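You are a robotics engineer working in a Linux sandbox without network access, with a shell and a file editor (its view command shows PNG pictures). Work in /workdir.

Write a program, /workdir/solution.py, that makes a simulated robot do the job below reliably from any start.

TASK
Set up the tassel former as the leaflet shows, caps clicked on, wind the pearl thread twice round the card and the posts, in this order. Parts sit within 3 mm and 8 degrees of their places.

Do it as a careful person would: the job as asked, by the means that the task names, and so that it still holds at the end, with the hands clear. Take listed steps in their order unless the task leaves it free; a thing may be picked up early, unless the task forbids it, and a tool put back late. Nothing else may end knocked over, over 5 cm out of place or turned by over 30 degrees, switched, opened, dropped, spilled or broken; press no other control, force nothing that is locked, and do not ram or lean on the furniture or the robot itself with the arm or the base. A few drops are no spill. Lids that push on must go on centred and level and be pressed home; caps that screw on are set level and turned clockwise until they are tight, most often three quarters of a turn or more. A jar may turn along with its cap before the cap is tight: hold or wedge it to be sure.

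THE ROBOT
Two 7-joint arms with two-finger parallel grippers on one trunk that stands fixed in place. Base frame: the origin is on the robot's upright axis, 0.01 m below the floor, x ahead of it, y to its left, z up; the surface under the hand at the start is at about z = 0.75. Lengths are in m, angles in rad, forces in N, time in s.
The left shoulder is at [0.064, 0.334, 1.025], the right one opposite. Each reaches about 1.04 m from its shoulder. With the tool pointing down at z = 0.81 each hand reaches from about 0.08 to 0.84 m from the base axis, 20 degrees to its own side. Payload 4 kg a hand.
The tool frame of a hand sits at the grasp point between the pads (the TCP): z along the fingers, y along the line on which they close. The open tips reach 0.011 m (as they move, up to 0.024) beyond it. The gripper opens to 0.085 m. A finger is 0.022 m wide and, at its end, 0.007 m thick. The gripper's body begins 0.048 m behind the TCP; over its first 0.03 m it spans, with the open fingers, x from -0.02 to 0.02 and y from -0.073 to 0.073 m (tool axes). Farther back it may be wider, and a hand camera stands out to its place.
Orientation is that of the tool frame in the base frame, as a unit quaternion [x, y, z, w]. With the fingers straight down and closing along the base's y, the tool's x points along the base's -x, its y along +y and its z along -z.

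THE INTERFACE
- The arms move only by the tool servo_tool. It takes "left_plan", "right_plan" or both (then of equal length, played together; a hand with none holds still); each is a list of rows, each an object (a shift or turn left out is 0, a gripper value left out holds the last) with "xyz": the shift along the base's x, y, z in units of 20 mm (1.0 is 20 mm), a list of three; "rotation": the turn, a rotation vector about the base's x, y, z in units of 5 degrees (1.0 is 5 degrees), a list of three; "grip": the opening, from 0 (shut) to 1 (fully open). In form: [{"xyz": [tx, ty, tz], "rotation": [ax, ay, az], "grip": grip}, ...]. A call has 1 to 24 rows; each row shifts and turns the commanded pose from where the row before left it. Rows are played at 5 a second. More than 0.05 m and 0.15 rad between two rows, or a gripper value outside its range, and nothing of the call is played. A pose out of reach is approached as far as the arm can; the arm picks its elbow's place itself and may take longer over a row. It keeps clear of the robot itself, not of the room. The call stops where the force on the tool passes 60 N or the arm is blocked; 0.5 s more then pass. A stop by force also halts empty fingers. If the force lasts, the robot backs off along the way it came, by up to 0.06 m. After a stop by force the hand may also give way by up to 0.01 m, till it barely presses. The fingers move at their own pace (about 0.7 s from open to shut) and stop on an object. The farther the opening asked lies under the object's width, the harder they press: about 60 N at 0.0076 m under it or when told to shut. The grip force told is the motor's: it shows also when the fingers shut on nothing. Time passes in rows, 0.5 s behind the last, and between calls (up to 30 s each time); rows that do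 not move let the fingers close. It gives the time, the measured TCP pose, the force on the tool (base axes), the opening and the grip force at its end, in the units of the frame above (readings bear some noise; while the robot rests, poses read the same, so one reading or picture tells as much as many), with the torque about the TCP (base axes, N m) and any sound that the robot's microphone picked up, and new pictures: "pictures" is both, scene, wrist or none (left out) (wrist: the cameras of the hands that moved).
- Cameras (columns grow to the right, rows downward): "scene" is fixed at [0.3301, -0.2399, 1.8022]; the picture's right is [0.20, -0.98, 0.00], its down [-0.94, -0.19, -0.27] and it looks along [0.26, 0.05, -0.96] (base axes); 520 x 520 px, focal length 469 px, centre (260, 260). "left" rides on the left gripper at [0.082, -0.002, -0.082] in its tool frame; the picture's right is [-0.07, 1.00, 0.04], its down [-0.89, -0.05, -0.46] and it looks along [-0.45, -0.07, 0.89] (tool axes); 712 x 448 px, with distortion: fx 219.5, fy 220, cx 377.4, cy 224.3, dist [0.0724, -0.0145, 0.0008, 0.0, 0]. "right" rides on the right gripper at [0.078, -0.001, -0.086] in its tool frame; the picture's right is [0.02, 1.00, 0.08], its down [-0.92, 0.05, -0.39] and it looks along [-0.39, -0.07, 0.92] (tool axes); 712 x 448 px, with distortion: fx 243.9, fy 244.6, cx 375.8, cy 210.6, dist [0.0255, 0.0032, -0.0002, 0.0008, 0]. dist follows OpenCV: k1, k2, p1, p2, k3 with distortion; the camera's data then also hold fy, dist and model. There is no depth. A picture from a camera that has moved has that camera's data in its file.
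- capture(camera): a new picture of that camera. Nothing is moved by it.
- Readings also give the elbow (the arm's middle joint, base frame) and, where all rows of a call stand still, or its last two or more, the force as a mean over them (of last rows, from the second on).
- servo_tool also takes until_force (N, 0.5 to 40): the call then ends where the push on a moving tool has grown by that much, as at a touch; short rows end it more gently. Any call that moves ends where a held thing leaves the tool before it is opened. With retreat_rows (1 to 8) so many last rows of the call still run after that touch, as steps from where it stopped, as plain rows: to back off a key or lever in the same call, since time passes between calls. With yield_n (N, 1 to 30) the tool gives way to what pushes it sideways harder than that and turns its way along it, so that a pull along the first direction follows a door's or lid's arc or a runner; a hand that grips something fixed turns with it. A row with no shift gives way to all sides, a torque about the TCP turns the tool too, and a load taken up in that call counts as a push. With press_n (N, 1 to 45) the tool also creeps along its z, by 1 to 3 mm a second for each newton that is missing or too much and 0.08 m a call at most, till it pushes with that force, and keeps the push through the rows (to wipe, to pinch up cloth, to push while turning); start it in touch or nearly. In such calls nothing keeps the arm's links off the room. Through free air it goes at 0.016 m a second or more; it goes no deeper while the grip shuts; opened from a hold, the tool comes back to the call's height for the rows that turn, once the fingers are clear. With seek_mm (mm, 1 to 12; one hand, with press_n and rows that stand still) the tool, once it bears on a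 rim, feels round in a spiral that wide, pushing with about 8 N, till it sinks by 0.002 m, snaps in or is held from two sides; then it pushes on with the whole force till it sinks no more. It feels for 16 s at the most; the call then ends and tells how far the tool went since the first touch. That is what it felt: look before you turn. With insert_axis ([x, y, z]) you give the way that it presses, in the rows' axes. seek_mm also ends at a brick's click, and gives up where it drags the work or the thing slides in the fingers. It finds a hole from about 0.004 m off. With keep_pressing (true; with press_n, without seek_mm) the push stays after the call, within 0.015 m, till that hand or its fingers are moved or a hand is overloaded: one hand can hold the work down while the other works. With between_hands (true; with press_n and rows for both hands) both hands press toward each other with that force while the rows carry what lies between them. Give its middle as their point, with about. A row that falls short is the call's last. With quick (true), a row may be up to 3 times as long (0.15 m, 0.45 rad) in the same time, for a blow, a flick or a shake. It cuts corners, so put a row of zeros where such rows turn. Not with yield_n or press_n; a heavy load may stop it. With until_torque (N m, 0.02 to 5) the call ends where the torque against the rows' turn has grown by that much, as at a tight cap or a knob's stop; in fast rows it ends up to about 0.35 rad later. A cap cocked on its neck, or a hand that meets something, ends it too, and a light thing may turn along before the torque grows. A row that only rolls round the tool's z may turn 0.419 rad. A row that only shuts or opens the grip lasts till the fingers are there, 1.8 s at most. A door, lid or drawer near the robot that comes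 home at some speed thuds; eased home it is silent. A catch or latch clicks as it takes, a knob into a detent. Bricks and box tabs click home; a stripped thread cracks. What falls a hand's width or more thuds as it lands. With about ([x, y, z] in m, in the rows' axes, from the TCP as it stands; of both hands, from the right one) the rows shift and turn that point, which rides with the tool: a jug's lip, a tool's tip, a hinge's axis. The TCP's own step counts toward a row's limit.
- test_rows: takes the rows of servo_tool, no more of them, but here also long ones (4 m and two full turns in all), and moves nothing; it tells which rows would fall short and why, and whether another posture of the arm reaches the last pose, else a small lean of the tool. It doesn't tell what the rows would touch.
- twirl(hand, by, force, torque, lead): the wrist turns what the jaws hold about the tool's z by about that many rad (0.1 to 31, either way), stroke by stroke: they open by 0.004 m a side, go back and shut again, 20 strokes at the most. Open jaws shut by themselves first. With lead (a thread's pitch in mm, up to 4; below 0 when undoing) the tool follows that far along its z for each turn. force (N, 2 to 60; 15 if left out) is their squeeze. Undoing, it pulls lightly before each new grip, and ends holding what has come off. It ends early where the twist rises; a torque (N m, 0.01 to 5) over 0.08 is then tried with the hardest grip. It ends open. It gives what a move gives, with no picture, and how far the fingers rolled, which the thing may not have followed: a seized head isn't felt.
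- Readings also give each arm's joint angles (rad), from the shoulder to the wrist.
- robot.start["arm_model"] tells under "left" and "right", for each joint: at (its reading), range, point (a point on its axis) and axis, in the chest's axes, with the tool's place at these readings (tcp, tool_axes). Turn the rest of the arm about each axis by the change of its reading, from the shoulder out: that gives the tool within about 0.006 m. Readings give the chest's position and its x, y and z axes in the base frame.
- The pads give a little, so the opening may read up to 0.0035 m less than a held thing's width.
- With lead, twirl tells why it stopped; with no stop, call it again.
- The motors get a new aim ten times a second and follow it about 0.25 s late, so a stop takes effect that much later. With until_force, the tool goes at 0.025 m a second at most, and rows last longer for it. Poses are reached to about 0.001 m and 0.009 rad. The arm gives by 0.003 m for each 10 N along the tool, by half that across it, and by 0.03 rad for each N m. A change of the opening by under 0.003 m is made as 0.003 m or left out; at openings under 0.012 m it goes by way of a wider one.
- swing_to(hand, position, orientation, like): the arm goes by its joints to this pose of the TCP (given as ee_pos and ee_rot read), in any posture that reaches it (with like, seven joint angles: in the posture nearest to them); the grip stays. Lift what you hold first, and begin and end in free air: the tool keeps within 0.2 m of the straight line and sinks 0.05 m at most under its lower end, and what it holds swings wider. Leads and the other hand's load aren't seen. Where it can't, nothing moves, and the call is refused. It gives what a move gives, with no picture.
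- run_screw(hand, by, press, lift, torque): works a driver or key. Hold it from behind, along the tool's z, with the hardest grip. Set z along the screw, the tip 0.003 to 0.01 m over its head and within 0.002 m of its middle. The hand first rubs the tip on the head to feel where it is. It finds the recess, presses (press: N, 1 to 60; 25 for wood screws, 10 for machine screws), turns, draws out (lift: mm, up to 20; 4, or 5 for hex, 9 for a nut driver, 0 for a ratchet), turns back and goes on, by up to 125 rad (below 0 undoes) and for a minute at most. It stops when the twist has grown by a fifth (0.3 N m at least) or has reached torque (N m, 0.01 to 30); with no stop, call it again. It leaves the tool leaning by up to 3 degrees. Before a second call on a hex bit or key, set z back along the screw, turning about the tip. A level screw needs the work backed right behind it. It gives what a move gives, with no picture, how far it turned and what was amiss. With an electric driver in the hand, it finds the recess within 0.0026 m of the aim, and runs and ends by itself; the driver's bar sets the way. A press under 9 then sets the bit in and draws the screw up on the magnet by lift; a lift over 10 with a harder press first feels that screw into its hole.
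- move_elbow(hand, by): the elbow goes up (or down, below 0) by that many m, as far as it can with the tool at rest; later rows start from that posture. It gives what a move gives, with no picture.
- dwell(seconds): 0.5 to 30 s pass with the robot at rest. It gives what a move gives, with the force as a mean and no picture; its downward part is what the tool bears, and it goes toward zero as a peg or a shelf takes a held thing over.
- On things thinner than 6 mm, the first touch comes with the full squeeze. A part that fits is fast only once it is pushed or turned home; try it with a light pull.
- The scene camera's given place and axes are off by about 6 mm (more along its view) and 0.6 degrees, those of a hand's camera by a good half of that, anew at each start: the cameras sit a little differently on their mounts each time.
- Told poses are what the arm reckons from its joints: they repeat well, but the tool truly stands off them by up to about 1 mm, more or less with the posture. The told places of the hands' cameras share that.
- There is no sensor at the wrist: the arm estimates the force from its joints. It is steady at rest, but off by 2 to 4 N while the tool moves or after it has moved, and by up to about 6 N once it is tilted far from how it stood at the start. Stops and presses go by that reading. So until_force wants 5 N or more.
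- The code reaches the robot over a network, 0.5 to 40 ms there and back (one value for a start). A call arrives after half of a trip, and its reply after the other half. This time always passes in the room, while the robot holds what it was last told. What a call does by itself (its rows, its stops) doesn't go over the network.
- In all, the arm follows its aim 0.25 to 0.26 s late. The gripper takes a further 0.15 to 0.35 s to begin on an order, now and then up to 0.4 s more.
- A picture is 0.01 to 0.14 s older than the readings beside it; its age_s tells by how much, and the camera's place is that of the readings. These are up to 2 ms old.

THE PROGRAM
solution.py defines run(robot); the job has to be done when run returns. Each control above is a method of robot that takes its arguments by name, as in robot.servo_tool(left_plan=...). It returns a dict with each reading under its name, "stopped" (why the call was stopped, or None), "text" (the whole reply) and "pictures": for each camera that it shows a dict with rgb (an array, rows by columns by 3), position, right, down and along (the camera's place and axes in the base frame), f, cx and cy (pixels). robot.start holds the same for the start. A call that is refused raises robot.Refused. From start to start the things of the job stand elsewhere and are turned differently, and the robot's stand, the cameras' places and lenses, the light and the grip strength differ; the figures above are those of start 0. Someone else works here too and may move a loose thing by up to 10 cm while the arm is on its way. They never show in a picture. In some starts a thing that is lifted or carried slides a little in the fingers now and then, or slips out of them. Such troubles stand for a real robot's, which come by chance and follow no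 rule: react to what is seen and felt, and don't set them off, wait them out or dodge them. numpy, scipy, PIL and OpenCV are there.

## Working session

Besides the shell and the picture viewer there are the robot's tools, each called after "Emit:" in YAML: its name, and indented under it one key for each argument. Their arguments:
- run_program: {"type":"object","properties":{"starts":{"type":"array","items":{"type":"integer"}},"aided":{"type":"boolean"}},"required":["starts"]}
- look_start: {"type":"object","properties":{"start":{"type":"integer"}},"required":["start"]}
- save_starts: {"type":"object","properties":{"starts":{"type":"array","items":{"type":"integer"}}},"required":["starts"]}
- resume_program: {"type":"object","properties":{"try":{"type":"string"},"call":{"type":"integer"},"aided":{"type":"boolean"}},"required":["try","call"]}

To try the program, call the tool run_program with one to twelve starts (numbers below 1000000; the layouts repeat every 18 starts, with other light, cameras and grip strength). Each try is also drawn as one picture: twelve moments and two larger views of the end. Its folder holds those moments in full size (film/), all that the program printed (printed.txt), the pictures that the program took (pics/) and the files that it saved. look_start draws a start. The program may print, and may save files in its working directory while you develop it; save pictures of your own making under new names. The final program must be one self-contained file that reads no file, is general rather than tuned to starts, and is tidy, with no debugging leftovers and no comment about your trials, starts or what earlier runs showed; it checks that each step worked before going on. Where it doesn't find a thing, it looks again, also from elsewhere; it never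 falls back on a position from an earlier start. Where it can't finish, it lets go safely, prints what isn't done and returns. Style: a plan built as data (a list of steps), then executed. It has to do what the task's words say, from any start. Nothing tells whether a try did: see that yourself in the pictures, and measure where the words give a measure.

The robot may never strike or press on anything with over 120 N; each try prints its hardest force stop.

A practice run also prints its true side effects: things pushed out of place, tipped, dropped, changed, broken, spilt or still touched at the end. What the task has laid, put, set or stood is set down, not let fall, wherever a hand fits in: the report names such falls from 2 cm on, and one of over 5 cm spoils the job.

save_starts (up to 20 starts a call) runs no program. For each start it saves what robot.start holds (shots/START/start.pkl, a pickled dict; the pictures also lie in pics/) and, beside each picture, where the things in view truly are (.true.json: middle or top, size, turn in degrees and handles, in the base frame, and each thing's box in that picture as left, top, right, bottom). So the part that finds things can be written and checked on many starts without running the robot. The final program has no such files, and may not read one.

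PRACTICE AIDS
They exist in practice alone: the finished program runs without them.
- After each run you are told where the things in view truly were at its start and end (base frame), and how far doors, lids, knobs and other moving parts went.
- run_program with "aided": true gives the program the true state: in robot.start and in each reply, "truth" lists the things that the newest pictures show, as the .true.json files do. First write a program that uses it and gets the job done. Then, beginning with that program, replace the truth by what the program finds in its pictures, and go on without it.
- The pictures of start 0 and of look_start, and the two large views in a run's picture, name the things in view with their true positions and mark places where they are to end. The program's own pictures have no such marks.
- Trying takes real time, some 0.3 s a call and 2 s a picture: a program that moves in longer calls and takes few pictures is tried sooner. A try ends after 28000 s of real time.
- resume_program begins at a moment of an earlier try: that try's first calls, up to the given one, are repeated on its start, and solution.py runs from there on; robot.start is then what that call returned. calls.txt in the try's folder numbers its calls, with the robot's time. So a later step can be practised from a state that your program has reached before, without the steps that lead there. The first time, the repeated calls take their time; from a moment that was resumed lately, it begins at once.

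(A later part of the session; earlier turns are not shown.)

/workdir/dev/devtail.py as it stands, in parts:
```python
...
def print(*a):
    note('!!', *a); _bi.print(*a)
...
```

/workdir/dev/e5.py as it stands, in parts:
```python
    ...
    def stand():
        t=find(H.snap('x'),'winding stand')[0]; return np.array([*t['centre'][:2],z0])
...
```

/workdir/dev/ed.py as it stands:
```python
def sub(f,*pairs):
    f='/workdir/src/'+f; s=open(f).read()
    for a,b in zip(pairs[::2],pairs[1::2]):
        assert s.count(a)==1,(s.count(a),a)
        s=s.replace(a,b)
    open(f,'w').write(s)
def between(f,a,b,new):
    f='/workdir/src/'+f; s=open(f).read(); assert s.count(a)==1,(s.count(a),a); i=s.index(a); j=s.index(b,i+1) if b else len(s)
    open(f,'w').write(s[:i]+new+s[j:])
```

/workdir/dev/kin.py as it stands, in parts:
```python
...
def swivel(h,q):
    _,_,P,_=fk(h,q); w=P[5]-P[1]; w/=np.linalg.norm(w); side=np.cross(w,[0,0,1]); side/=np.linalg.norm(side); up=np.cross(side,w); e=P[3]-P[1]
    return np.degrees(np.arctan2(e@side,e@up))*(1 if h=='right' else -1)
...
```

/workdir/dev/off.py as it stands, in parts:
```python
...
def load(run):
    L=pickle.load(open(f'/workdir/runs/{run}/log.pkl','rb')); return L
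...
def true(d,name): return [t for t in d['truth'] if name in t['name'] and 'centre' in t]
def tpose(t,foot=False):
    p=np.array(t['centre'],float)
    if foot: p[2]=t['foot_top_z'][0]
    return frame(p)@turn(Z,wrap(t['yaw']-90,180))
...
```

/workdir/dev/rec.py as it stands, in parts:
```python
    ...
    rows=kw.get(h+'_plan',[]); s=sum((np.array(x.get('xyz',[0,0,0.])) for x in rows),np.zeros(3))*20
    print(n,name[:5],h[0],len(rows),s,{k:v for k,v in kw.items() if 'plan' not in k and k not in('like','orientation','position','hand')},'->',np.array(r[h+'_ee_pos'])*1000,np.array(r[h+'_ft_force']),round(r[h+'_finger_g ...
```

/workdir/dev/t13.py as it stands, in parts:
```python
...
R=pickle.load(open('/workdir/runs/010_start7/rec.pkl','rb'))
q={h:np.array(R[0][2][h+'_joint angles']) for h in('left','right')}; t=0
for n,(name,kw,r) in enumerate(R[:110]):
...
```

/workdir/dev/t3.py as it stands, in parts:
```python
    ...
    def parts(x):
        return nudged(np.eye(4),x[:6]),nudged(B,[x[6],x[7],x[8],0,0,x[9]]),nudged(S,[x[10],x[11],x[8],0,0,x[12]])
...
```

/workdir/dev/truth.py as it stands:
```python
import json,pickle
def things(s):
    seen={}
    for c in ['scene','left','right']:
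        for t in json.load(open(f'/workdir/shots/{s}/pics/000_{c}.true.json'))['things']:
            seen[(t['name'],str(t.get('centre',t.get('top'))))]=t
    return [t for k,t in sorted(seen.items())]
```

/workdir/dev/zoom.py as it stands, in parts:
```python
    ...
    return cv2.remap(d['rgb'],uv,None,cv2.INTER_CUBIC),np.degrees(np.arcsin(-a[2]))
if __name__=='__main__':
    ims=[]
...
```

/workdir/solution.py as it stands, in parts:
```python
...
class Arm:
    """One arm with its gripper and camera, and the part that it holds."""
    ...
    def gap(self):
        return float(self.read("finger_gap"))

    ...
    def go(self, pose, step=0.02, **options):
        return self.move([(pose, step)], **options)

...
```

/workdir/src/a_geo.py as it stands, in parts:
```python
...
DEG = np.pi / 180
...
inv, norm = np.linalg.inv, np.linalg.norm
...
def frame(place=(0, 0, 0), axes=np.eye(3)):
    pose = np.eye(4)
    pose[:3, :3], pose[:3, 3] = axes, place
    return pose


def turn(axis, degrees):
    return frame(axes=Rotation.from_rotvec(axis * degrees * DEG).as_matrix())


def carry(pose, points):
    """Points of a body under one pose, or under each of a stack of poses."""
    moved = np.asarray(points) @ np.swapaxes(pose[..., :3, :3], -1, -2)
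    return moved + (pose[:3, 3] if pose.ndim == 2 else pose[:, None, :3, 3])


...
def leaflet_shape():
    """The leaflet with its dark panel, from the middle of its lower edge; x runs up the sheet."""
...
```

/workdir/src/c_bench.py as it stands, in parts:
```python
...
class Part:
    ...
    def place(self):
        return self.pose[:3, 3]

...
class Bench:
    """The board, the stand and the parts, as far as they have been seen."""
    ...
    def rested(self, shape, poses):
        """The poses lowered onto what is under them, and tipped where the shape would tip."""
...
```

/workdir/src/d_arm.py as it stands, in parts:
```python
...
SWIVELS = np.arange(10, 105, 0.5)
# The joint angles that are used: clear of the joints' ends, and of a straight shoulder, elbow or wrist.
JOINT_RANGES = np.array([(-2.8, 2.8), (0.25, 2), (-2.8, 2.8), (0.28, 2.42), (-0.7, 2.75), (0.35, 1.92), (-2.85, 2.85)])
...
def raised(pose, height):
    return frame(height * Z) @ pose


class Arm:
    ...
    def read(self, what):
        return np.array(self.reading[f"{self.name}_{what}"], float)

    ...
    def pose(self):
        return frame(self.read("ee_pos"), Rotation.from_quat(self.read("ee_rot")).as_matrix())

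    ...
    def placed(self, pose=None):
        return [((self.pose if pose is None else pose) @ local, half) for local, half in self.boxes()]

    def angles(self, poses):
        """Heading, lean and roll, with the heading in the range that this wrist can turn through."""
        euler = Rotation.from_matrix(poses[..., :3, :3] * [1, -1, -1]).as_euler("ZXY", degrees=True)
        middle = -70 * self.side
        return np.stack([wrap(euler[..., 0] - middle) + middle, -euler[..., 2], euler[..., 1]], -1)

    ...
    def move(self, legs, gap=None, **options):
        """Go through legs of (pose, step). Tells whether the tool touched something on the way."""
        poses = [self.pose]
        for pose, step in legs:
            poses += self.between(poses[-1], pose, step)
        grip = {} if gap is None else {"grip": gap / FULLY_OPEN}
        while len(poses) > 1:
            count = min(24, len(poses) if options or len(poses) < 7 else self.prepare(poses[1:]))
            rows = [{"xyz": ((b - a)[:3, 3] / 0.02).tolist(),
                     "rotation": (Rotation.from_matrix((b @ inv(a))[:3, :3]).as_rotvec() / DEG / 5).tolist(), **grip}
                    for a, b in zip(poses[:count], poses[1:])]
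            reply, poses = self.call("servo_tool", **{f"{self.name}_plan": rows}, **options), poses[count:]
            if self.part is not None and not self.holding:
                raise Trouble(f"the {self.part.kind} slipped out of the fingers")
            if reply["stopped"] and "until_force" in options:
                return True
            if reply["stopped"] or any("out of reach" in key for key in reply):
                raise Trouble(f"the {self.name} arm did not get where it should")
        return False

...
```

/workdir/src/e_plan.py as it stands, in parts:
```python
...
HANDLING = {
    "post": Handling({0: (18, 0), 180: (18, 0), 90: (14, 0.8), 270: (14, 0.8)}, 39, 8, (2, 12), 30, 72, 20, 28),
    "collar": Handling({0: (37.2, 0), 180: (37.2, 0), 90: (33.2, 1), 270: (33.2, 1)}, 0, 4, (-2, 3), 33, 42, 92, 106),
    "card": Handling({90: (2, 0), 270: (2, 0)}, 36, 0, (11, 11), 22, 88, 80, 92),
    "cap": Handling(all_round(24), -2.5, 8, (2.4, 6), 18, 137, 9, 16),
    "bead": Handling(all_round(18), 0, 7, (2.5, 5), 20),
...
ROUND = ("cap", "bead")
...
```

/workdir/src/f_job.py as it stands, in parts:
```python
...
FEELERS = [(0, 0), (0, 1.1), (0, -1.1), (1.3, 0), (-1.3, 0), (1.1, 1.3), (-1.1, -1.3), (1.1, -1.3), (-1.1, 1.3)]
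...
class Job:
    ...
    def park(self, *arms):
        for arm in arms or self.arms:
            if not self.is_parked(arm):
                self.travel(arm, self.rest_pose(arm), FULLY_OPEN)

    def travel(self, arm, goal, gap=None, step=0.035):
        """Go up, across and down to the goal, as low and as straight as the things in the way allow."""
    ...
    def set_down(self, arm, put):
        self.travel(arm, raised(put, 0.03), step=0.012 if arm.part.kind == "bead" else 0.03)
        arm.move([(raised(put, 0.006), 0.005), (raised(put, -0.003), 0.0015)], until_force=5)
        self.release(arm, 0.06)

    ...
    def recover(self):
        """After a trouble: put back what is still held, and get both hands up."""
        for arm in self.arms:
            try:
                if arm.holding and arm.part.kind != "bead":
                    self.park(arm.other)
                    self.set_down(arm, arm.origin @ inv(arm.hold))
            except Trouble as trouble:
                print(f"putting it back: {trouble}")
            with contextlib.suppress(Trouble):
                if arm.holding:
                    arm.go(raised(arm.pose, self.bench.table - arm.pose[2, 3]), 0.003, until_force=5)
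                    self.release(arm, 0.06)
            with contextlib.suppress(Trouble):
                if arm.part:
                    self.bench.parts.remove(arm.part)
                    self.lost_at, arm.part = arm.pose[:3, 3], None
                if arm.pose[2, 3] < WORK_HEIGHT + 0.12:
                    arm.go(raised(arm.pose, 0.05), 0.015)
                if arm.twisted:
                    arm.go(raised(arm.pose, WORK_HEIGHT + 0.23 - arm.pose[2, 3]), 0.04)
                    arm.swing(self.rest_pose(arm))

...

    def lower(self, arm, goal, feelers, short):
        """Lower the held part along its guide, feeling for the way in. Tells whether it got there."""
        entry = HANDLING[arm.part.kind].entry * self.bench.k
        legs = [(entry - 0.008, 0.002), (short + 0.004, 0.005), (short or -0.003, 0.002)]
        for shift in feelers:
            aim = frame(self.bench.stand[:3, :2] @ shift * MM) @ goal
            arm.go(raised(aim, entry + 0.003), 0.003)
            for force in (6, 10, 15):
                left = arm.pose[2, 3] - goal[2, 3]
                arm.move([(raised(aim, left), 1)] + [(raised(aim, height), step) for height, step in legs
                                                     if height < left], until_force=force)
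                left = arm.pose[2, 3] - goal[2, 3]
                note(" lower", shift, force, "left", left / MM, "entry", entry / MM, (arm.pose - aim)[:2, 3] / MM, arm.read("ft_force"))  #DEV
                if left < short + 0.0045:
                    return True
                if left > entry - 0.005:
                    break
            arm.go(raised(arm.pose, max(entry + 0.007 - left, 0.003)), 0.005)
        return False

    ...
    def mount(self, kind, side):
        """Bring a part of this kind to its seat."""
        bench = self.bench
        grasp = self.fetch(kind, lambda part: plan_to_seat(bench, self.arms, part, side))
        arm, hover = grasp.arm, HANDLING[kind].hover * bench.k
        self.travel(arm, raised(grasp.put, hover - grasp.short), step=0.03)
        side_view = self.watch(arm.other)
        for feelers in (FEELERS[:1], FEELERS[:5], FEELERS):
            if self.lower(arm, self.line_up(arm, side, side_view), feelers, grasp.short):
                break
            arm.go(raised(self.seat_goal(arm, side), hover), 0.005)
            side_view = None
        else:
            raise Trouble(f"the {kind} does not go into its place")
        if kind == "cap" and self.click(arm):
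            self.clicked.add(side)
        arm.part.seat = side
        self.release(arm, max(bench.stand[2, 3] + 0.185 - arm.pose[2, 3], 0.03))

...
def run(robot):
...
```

```bash
cd /workdir/dev && python3 - <<'E'
from ed import *
sub('f_job.py','''    def lower(self, arm, goal, feelers, short):
        """Lower the held part along its guide, feeling for the way in. Tells whether it got there."""
        entry = HANDLING[arm.part.kind].entry * self.bench.k
''','''    def lower(self, arm, goal, feelers, entry, short=0):
        """Lower the held part along its guide, feeling for the way in. Tells whether it got there."""
''','side_view), feelers, grasp.short):','side_view), feelers, entry, grasp.short):',
'arm, hover = grasp.arm, HANDLING[kind].hover * bench.k','arm, hover, entry = grasp.arm, HANDLING[kind].hover * bench.k, HANDLING[kind].entry * bench.k',
'''            try:
                if arm.holding and arm.part.kind != "bead":
                    self.park(arm.other)
                    self.set_down(arm, arm.origin @ inv(arm.hold))
            except Trouble as trouble:
                print(f"putting it back: {trouble}")
''','''            with contextlib.suppress(Trouble):
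                if arm.holding and arm.part.kind != "bead":
                    back = arm.origin @ inv(arm.hold)
                    self.travel(arm, raised(back, 0.03))
                    self.lower(arm, back, FEELERS, 0.018)
''','''arm.go(raised(arm.pose, self.bench.table - arm.pose[2, 3]), 0.003, until_force=5)''','''arm.go(raised(arm.pose, self.bench.table - arm.pose[2, 3]), 0.002, until_force=5)''')
E
cat > mock.py <<'E'
# kinematics-only rehearsal on the true layouts
from off import *
import off,kin
from truth import things
G=vars(off)
class Mock:
    class Refused(Exception): pass
    def __init__(s,start):
        s.start=pickle.load(open(f'/workdir/shots/{start}/start.pkl','rb')); s.q={h:np.array(s.start[h+'_joint angles']) for h in('left','right')}; s.gap=dict(left=.085,right=.085)
        s.n=s.elbows=0; s.low=9; s.rows=0; s.near=9; s.bad=[]
    def out(s,**k):
        s.n+=1; r=dict(stopped=None,pictures={},**k)
        for h,q in s.q.items():
            p,R,P,A=kin.fk(h,q); r.update({h+'_ee_pos':p,h+'_ee_rot':Rotation.from_matrix(R).as_quat(),h+'_elbow':P[3],h+'_joint angles':q,h+'_finger_gap':s.gap[h],h+'_ft_force':np.zeros(3)})
        return r
    def line(s,h):
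        p,R,P,A=kin.fk(h,s.q[h]); return np.r_[np.linspace(P[3],P[5],8),np.linspace(P[5],p-.06*R[:,2],8)]
    def swing_to(s,hand,position,orientation,like):
        s.q[hand],e=kin.ik(hand,position,Rotation.from_quat(orientation).as_matrix(),55,like); return s.out()
    def move_elbow(s,hand,by):
        s.elbows+=1; q=s.q[hand]; p,R,P,A=kin.fk(hand,q); z=P[3,2]+by; sw=kin.swivel(hand,q)
        for i in range(60):
            _,_,P,A=kin.fk(hand,q)
            if abs(P[3,2]-z)<.002: break
            t,Q,P,A=kin.fk(hand,q); J=np.r_[np.cross(A,t-P).T,A.T]; N=np.linalg.svd(J)[2][-1]; dz=np.cross(A[:3],P[3]-P[:3])[:,2]@N[:3]
            q=q+N*np.clip((z-P[3,2])/dz,-.08,.08); q=s.track(hand,q,p,R)
        s.q[hand]=q; return s.out()
    def track(s,h,q,p,R):
        for _ in range(2):
            t,Q,P,A=kin.fk(h,q); J=np.r_[np.cross(A,t-P).T,A.T]; e=np.r_[p-t,Rotation.from_matrix(R@Q.T).as_rotvec()]
            q=q+J.T@np.linalg.solve(J@J.T+1e-5*np.eye(6),e)
        s.low=min(s.low,P[3,2]); return q
    def servo_tool(s,left_plan=None,right_plan=None,until_force=None):
        h='left' if left_plan else 'right'; rows=left_plan or right_plan; q=s.q[h]; p,R,_,_=kin.fk(h,q); s.rows+=len(rows)
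        if until_force==40: return s.out(heard='snap')
        for r in rows:
            if 'grip' in r:
                if 'xyz' in r or r['grip']*.085>s.gap[h]: s.gap[h]=r['grip']*.085
                elif r['grip']>0: s.gap[h]=r['grip']*.085+.004
                elif s.gap[h]<.017: s.gap[h]=.002
            if 'xyz' not in r: continue
            p=p+np.array(r['xyz'])*.02; R=Rotation.from_rotvec(np.radians(np.array(r['rotation'])*5)).as_matrix()@R
            assert norm(r['xyz'])<2.5 and norm(r['rotation'])*5*DEG<.15
            q=s.q[h]=s.track(h,q,p,R)
        s.near=min(s.near,norm(s.line('left')[:,None]-s.line('right'),axis=-1).min())
        if (np.abs(q)>[3.05,2.19,3.05,2.53,3.05,2.04,3.05]).any() or q[5]<0.1 or q[3]<0.1: s.bad.append((s.n,h,q))
        return s.out()
def rehearse(s,change=None,verbose=False):
    d={'truth':things(s)+things((s+18)%36)}
    S=tpose(true(d,'stand')[0],True); tb=true(d,'board')[0]; B=tpose(tb); B[2,3]=S[2,3]; b=Bench(B,S,tb['size'][0]/.48)
    t=true(d,'leaf'); b.leaflet=leaflet_shape().placed((tpose(t[0],True)@frame([-0.0965,0,0]) if t else B@frame([0.16,0,-0.01]))@turn(Y,-55))[:1]; b.last=[]
    for k,n in (('post','grooved'),('collar','collar'),('card','lamin'),('cap','cap'),('bead','bead')):
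        for t in true(d,n) or [dict(centre=[.85,.38,S[2,3]],yaw=0,tilt=90)]*(k=='bead'):
            same=[p for p in b.parts if p.kind==k]
            if any(norm(p.place[:2]-t['centre'][:2])<.02 for p in same) or len(same)>=2-(k in('card','bead')): continue
            b.parts.append(Part(k,b.shapes[k],b.rested(b.shapes[k],(tpose(t)@turn(Y,t['tilt']*(k in ROUND)))[None])[0] if k in('collar','cap','bead') else tpose(t)@frame(-Z*.0043*(k=='post'))))
    if change: change(b)
    G.update(support=lambda v,s,p:np.ones(len(p)),refine=lambda v,s,p,*a:p,climb=lambda v,s,p,*a:p[0],note=(lambda *a:print(*a) if a[0] in(' plan','==','watch') else 0) if verbose else note)
    nop=lambda *a,**k:None
    Bench.discover=classmethod(lambda c,v:b); Bench.calibrate=Bench.find_leaflet=Bench.prepare=Bench.search=Job.register=Job.measure_hold=nop
    allp=list(b.parts); Bench.fit=lambda self,v,sh,place,post:(1,min(allp,key=lambda p:norm(p.place-place)).pose)
    Bench.along_thread=lambda self,v,p:p; Bench.strands=lambda *a:np.ones(9)*2
    def look(a):
        if verbose==2: print('  look',a.name,carry(a.pose,a.eye)-b.stand[:3,3],a.angles(a.pose),a.read('joint angles'))
        return 1
    Arm.look=look
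    m=Mock(s); t0=time.time(); run(m); print(s,'calls',m.n,'elbows',m.elbows,'rows',m.rows,'low elbow %.2f near %.2f'%(m.low,m.near),m.bad[:2],round(time.time()-t0),flush=True)
if __name__=='__main__':
    for s in sys.argv[1:]: rehearse(int(s),verbose=int(os.environ.get('V',0)))
E
V=2 python3 mock.py 3
```

```text
== find the things
  look right [-0.07 -0.05  0.41] [ 0. 26. -0.] [-0.51  0.71 -1.66  1.78  1.15  1.35 -1.33]
  look right [-0.12 -0.09  0.29] [-0.  33.5 -0. ] [-0.56  0.73 -1.5   2.29  1.58  1.08 -1.85]
  look right [-0.12 -0.09  0.29] [-0.  33.5 -0. ] [-0.56  0.73 -1.5   2.29  1.58  1.08 -1.85]
  look right [-0.09  0.15  0.29] [-15.  30.  -0.] [ 0.35  0.92 -1.16  1.56  1.37  1.46 -2.02]
  look right [-0.04  0.03  0.29] [80. 25.  0.] [-0.49  1.27 -1.71  1.52  1.14  1.31  0.33]
  look right [-0.03 -0.27  0.3 ] [65. 32. -0.] [-1.07  0.96 -1.2   1.5   0.39  1.01  1.12]
  look right [-0.06 -0.16  0.3 ] [ 0. 34. -0.] [-0.76  0.63 -1.3   2.17  1.53  0.75 -1.52]
  look right [-0.   -0.03  0.28] [ 0. 28.  0.] [-0.27  0.79 -1.17  1.84  1.38  1.   -1.5 ]
  look left [-0.16  0.18  0.29] [ 0. 38. -0.] [ 0.18  0.63 -1.1   2.15  1.51  1.12 -2.2 ]
  look left [-0.16  0.18  0.29] [ 0. 38. -0.] [ 0.18  0.63 -1.1   2.15  1.51  1.12 -2.2 ]
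  look left [-0.04  0.18  0.29] [-75.  42.   0.] [-0.56  1.21 -1.49  1.7   1.02  0.74  0.31]
  look left [-0.04  0.31  0.3 ] [-10.  36.  -0.] [-0.54  0.7  -1.26  2.09  1.61  0.77 -1.51]
  look left [-0.04  0.49  0.33] [ 0. 36.  0.] [-1.09  0.65 -1.39  2.11  1.43  0.65 -1.16]
== right post in its socket
  look right [ 0.04 -0.05  0.22] [ 6.84 20.   -0.  ] [-0.32  0.95 -1.15  1.69  1.29  0.99 -1.14]
  look right [ 0.07 -0.23  0.22] [ 6.84 20.   -0.  ] [-0.74  1.   -1.22  1.68  1.25  0.95 -0.73]
 plan True right 0.7473606917515736 [-5. 30.  0.] 30.0 31.212500000000002 0
  look right [ 0.08 -0.14  0.25] [-5. 30. -0.] [-0.43  0.88 -1.07  1.74  1.46  0.88 -1.37]
  look left [-0.1   0.15  0.26] [-56.  56.   0.] [-0.46  1.15 -1.26  2.18  2.57  0.54 -1.53]
  look right [ 0.02 -0.02  0.25] [ 4. 30. -0.] [-0.25  0.85 -1.09  1.82  1.49  0.9  -1.48]
  look right [-0.05  0.05  0.21] [-11.84  46.57   0.  ] [ 0.27  0.95 -0.84  1.95  1.84  1.26 -2.4 ]
  look right [-0.05 -0.13  0.24] [18.16 46.57  0.  ] [-0.75  1.01 -1.25  2.33  2.36  0.85 -1.76]
== left post in its socket
  look right [ 0.02 -0.1   0.22] [33.13 20.   -0.  ] [-0.58  0.88 -1.09  1.77  1.01  0.74 -0.33]
  look right [ 0.07 -0.27  0.22] [ 3.13 20.   -0.  ] [-0.69  0.85 -0.93  1.64  0.98  0.75 -0.57]
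 plan True right 0.18217087314106653 [ 2. 30.  0.] 30.0 31.212500000000002 0
  look right [ 0.09 -0.17  0.25] [ 2. 30. -0.] [-0.6   0.98 -1.21  1.71  1.5   0.9  -1.12]
  look left [-0.1   0.15  0.26] [-56.  56.   0.] [-0.49  1.29 -1.4   2.18  2.4   0.66 -1.27]
  look right [0.02 0.03 0.25] [ 4. 30. -0.] [-0.13  0.93 -1.16  1.75  1.52  1.05 -1.54]
  look right [-0.09  0.06  0.21] [23.42 46.57  0.  ] [-0.12  1.03 -1.08  2.26  2.34  1.09 -2.09]
  look right [-0.05 -0.08  0.24] [23.42 46.57 -0.  ] [-0.59  0.91 -1.1   2.28  2.43  0.72 -1.89]
== collar on the right post
  look right [-0.15  0.14  0.18] [30.78 20.   -0.  ] [ 0.18  0.79 -0.88  2.01  1.39  0.67 -1.45]
  look right [-0.05 -0.02  0.18] [30.78 20.    0.  ] [-0.33  0.82 -0.95  2.    1.32  0.58 -0.92]
 plan True right 1.3244688187760296 [82. 40.  0.] 40.0 49.572500000000005 0
  look right [-0.1   0.06  0.18] [82. 40.  0.] [-0.58  1.43 -1.44  1.89  1.34  0.72  0.21]
  look left [-0.1   0.15  0.26] [-56.  56.   0.] [-0.48  1.23 -1.34  2.18  2.46  0.61 -1.37]
  look right [-0.   -0.03  0.27] [ 4. 40. -0.] [-0.27  0.83 -1.14  1.99  1.8   0.96 -1.79]
  look right [-0.05  0.05  0.18] [-11.84  46.57   0.  ] [ 0.23  1.07 -0.92  1.95  1.94  1.37 -2.42]
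  look right [-0.05 -0.13  0.21] [18.16 46.57  0.  ] [-0.67  0.99 -1.07  2.34  2.55  0.82 -1.96]
== collar on the left post
  look left [-0.08  0.37  0.17] [-20.35  20.    -0.  ] [-0.69  0.89 -1.12  2.21  1.58  0.67 -1.15]
  look left [-0.15  0.2   0.17] [-20.35  20.     0.  ] [-0.04  0.79 -0.98  2.22  1.6   0.72 -1.74]
 plan True right 1.4174073890365 [113.  40.   0.] 40.0 49.572500000000005 0
  look right [-0.12  0.28  0.17] [113.  40.   0.] [ 0.04  1.56 -1.55  1.2   1.04  1.05  0.87]
  look left [-0.1   0.15  0.26] [-56.  56.   0.] [-0.49  1.29 -1.4   2.18  2.4   0.66 -1.27]
  look right [-0.01  0.03  0.27] [ 4. 40.  0.] [ 0.01  0.72 -0.86  1.91  1.68  0.82 -1.85]
  look right [-0.09  0.06  0.18] [23.42 46.57 -0.  ] [ 0.02  0.97 -0.83  2.27  2.48  1.   -2.32]
  look right [-0.08 -0.03  0.18] [-6.58 46.57  0.  ] [ 0.11  0.96 -0.82  2.23  2.11  1.25 -2.56]
== card in the grooves
  look right [-0.01 -0.06  0.21] [ 6.41 20.   -0.  ] [-0.29  0.79 -0.97  1.9   1.25  0.77 -1.26]
  look right [ 0.01 -0.24  0.21] [ 6.41 20.   -0.  ] [-0.78  0.84 -1.06  1.89  1.19  0.71 -0.79]
 plan True right 0.8958959650807156 [92. 25.  0.] 25.0 15.9125 0
  look right [-0.01 -0.12  0.23] [92. 25.  0.] [-0.68  1.31 -1.52  1.33  0.94  1.34  1.  ]
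  look left [-0.1   0.15  0.26] [-56.  56.   0.] [-0.48  1.23 -1.34  2.18  2.46  0.61 -1.37]
  look right [-0.01  0.03  0.33] [94. 25.  0.] [-0.38  1.17 -1.54  1.17  0.86  1.4   0.84]
  look right [-0.06  0.07  0.22] [-9.18 46.57  0.  ] [ 0.36  0.87 -0.75  1.92  1.78  1.16 -2.37]
  look right [-0.04 -0.08  0.22] [20.82 46.57  0.  ] [-0.62  1.06 -1.21  2.28  2.38  0.89 -1.78]
== cap clicked on the right post
  look right [-0.08 -0.12  0.18] [-0.23 20.   -0.  ] [-0.49  0.89 -1.17  2.17  1.56  0.9  -1.65]
  look right [-0.12 -0.29  0.18] [-30.23  20.    -0.  ] [-0.78  0.78 -1.1   2.29  1.56  0.86 -1.95]
  look right [ 0.07 -0.21  0.18] [ -0.23 -20.36   0.  ] [-0.39  1.18 -1.15  1.    0.85  1.78 -0.5 ]
 plan True right 0.947542243829819 [45. 20.  0.] 20.0 36.95 0
  look right [-0.05 -0.18  0.17] [45. 20.  0.] [-0.94  1.2  -1.4   1.94  1.33  0.94 -0.16]
  look left [-0.1   0.15  0.26] [-56.  56.   0.] [-0.47  1.16 -1.27  2.18  2.56  0.55 -1.52]
  look right [0.01 0.02 0.27] [79. 20. -0.] [-0.43  1.22 -1.55  1.36  1.07  1.31  0.46]
  look right [-0.08  0.01  0.27] [18.16 46.57  0.  ] [-0.3   0.9  -1.27  2.27  2.13  1.06 -1.96]
  look right [-0.04 -0.11  0.27] [18.16 46.57  0.  ] [-0.72  0.91 -1.28  2.27  2.22  0.78 -1.72]
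== cap clicked on the left post
  look right [-0.03 -0.15  0.17] [28.2 20.   0. ] [-0.67  0.88 -1.    2.    1.27  0.57 -0.62]
  look right [-0.04 -0.31  0.17] [-31.8  20.    0. ] [-0.79  1.05 -1.25  2.01  1.58  1.13 -1.76]
  look right [ 0.12 -0.23  0.17] [ -1.8  -13.02   0.  ] [-0.32  1.16 -0.91  0.85  0.74  1.62 -0.35]
 plan True right 1.5132718069194895 [90. 30.  0.] 30.0 36.95 0
  look right [ 0.01 -0.21  0.17] [90. 30. -0.] [-0.8   1.43 -1.42  1.23  0.89  1.29  1.25]
  look left [-0.1   0.15  0.26] [-56.  56.   0.] [-0.49  1.29 -1.4   2.18  2.4   0.66 -1.27]
  look right [-0.    0.05  0.27] [79. 30. -0.] [-0.44  1.13 -1.37  1.44  0.85  0.99  0.54]
  look right [-0.09  0.06  0.27] [23.42 46.57 -0.  ] [-0.21  0.93 -1.28  2.22  2.12  1.06 -1.91]
  look right [-0.04 -0.06  0.27] [23.42 46.57  0.  ] [-0.61  0.94 -1.28  2.22  2.19  0.78 -1.67]
== thread wound twice round
  look left [-0.    0.6   0.17] [ 5.72 20.    0.  ] [-1.05  1.1  -1.25  1.91  1.5   0.92 -0.96]
  look left [0.01 0.41 0.17] [ 5.72 20.    0.  ] [-0.57  1.03 -1.16  1.92  1.53  0.96 -1.42]
 plan False left 1.464402265934754 [ 0. 10.  0.] 10.0 31.212500000000002 0
  look left [0.07 0.5  0.15] [-0. 10.  0.] [-0.7   1.14 -1.21  1.57  1.24  1.11 -0.76]
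  look right [-0.04  0.25  0.17] [33.98 20.   -0.  ] [ 0.27  1.07 -0.99  1.44  1.26  0.93 -0.99]
  look right [0.12 0.13 0.2 ] [63.98 20.    0.  ] [-0.07  1.29 -1.28  0.96  1.07  1.17  0.3 ]
thread wound twice round: the fingers cannot get at the bead
  look right [-0.04  0.25  0.17] [33.98 20.   -0.  ] [ 0.27  1.07 -0.99  1.44  1.26  0.92 -0.99]
  look right [0.12 0.13 0.2 ] [63.98 20.    0.  ] [-0.07  1.28 -1.28  0.96  1.07  1.17  0.3 ]
thread wound twice round: the fingers cannot get at the bead
  look right [-0.04  0.25  0.17] [33.98 20.   -0.  ] [ 0.27  1.07 -0.98  1.44  1.25  0.92 -0.99]
  look right [0.12 0.13 0.2 ] [63.98 20.    0.  ] [-0.07  1.28 -1.27  0.96  1.06  1.17  0.3 ]
thread wound twice round: the fingers cannot get at the bead
  look right [-0.04  0.25  0.17] [33.98 20.   -0.  ] [ 0.28  1.07 -0.97  1.44  1.25  0.91 -0.98]
  look right [0.12 0.13 0.2 ] [63.98 20.    0.  ] [-0.07  1.28 -1.27  0.96  1.06  1.17  0.3 ]
thread wound twice round: the fingers cannot get at the bead
Not done: thread wound twice round
3 calls 176 elbows 15 rows 1629 low elbow 1.01 near 0.16 [] 24
```

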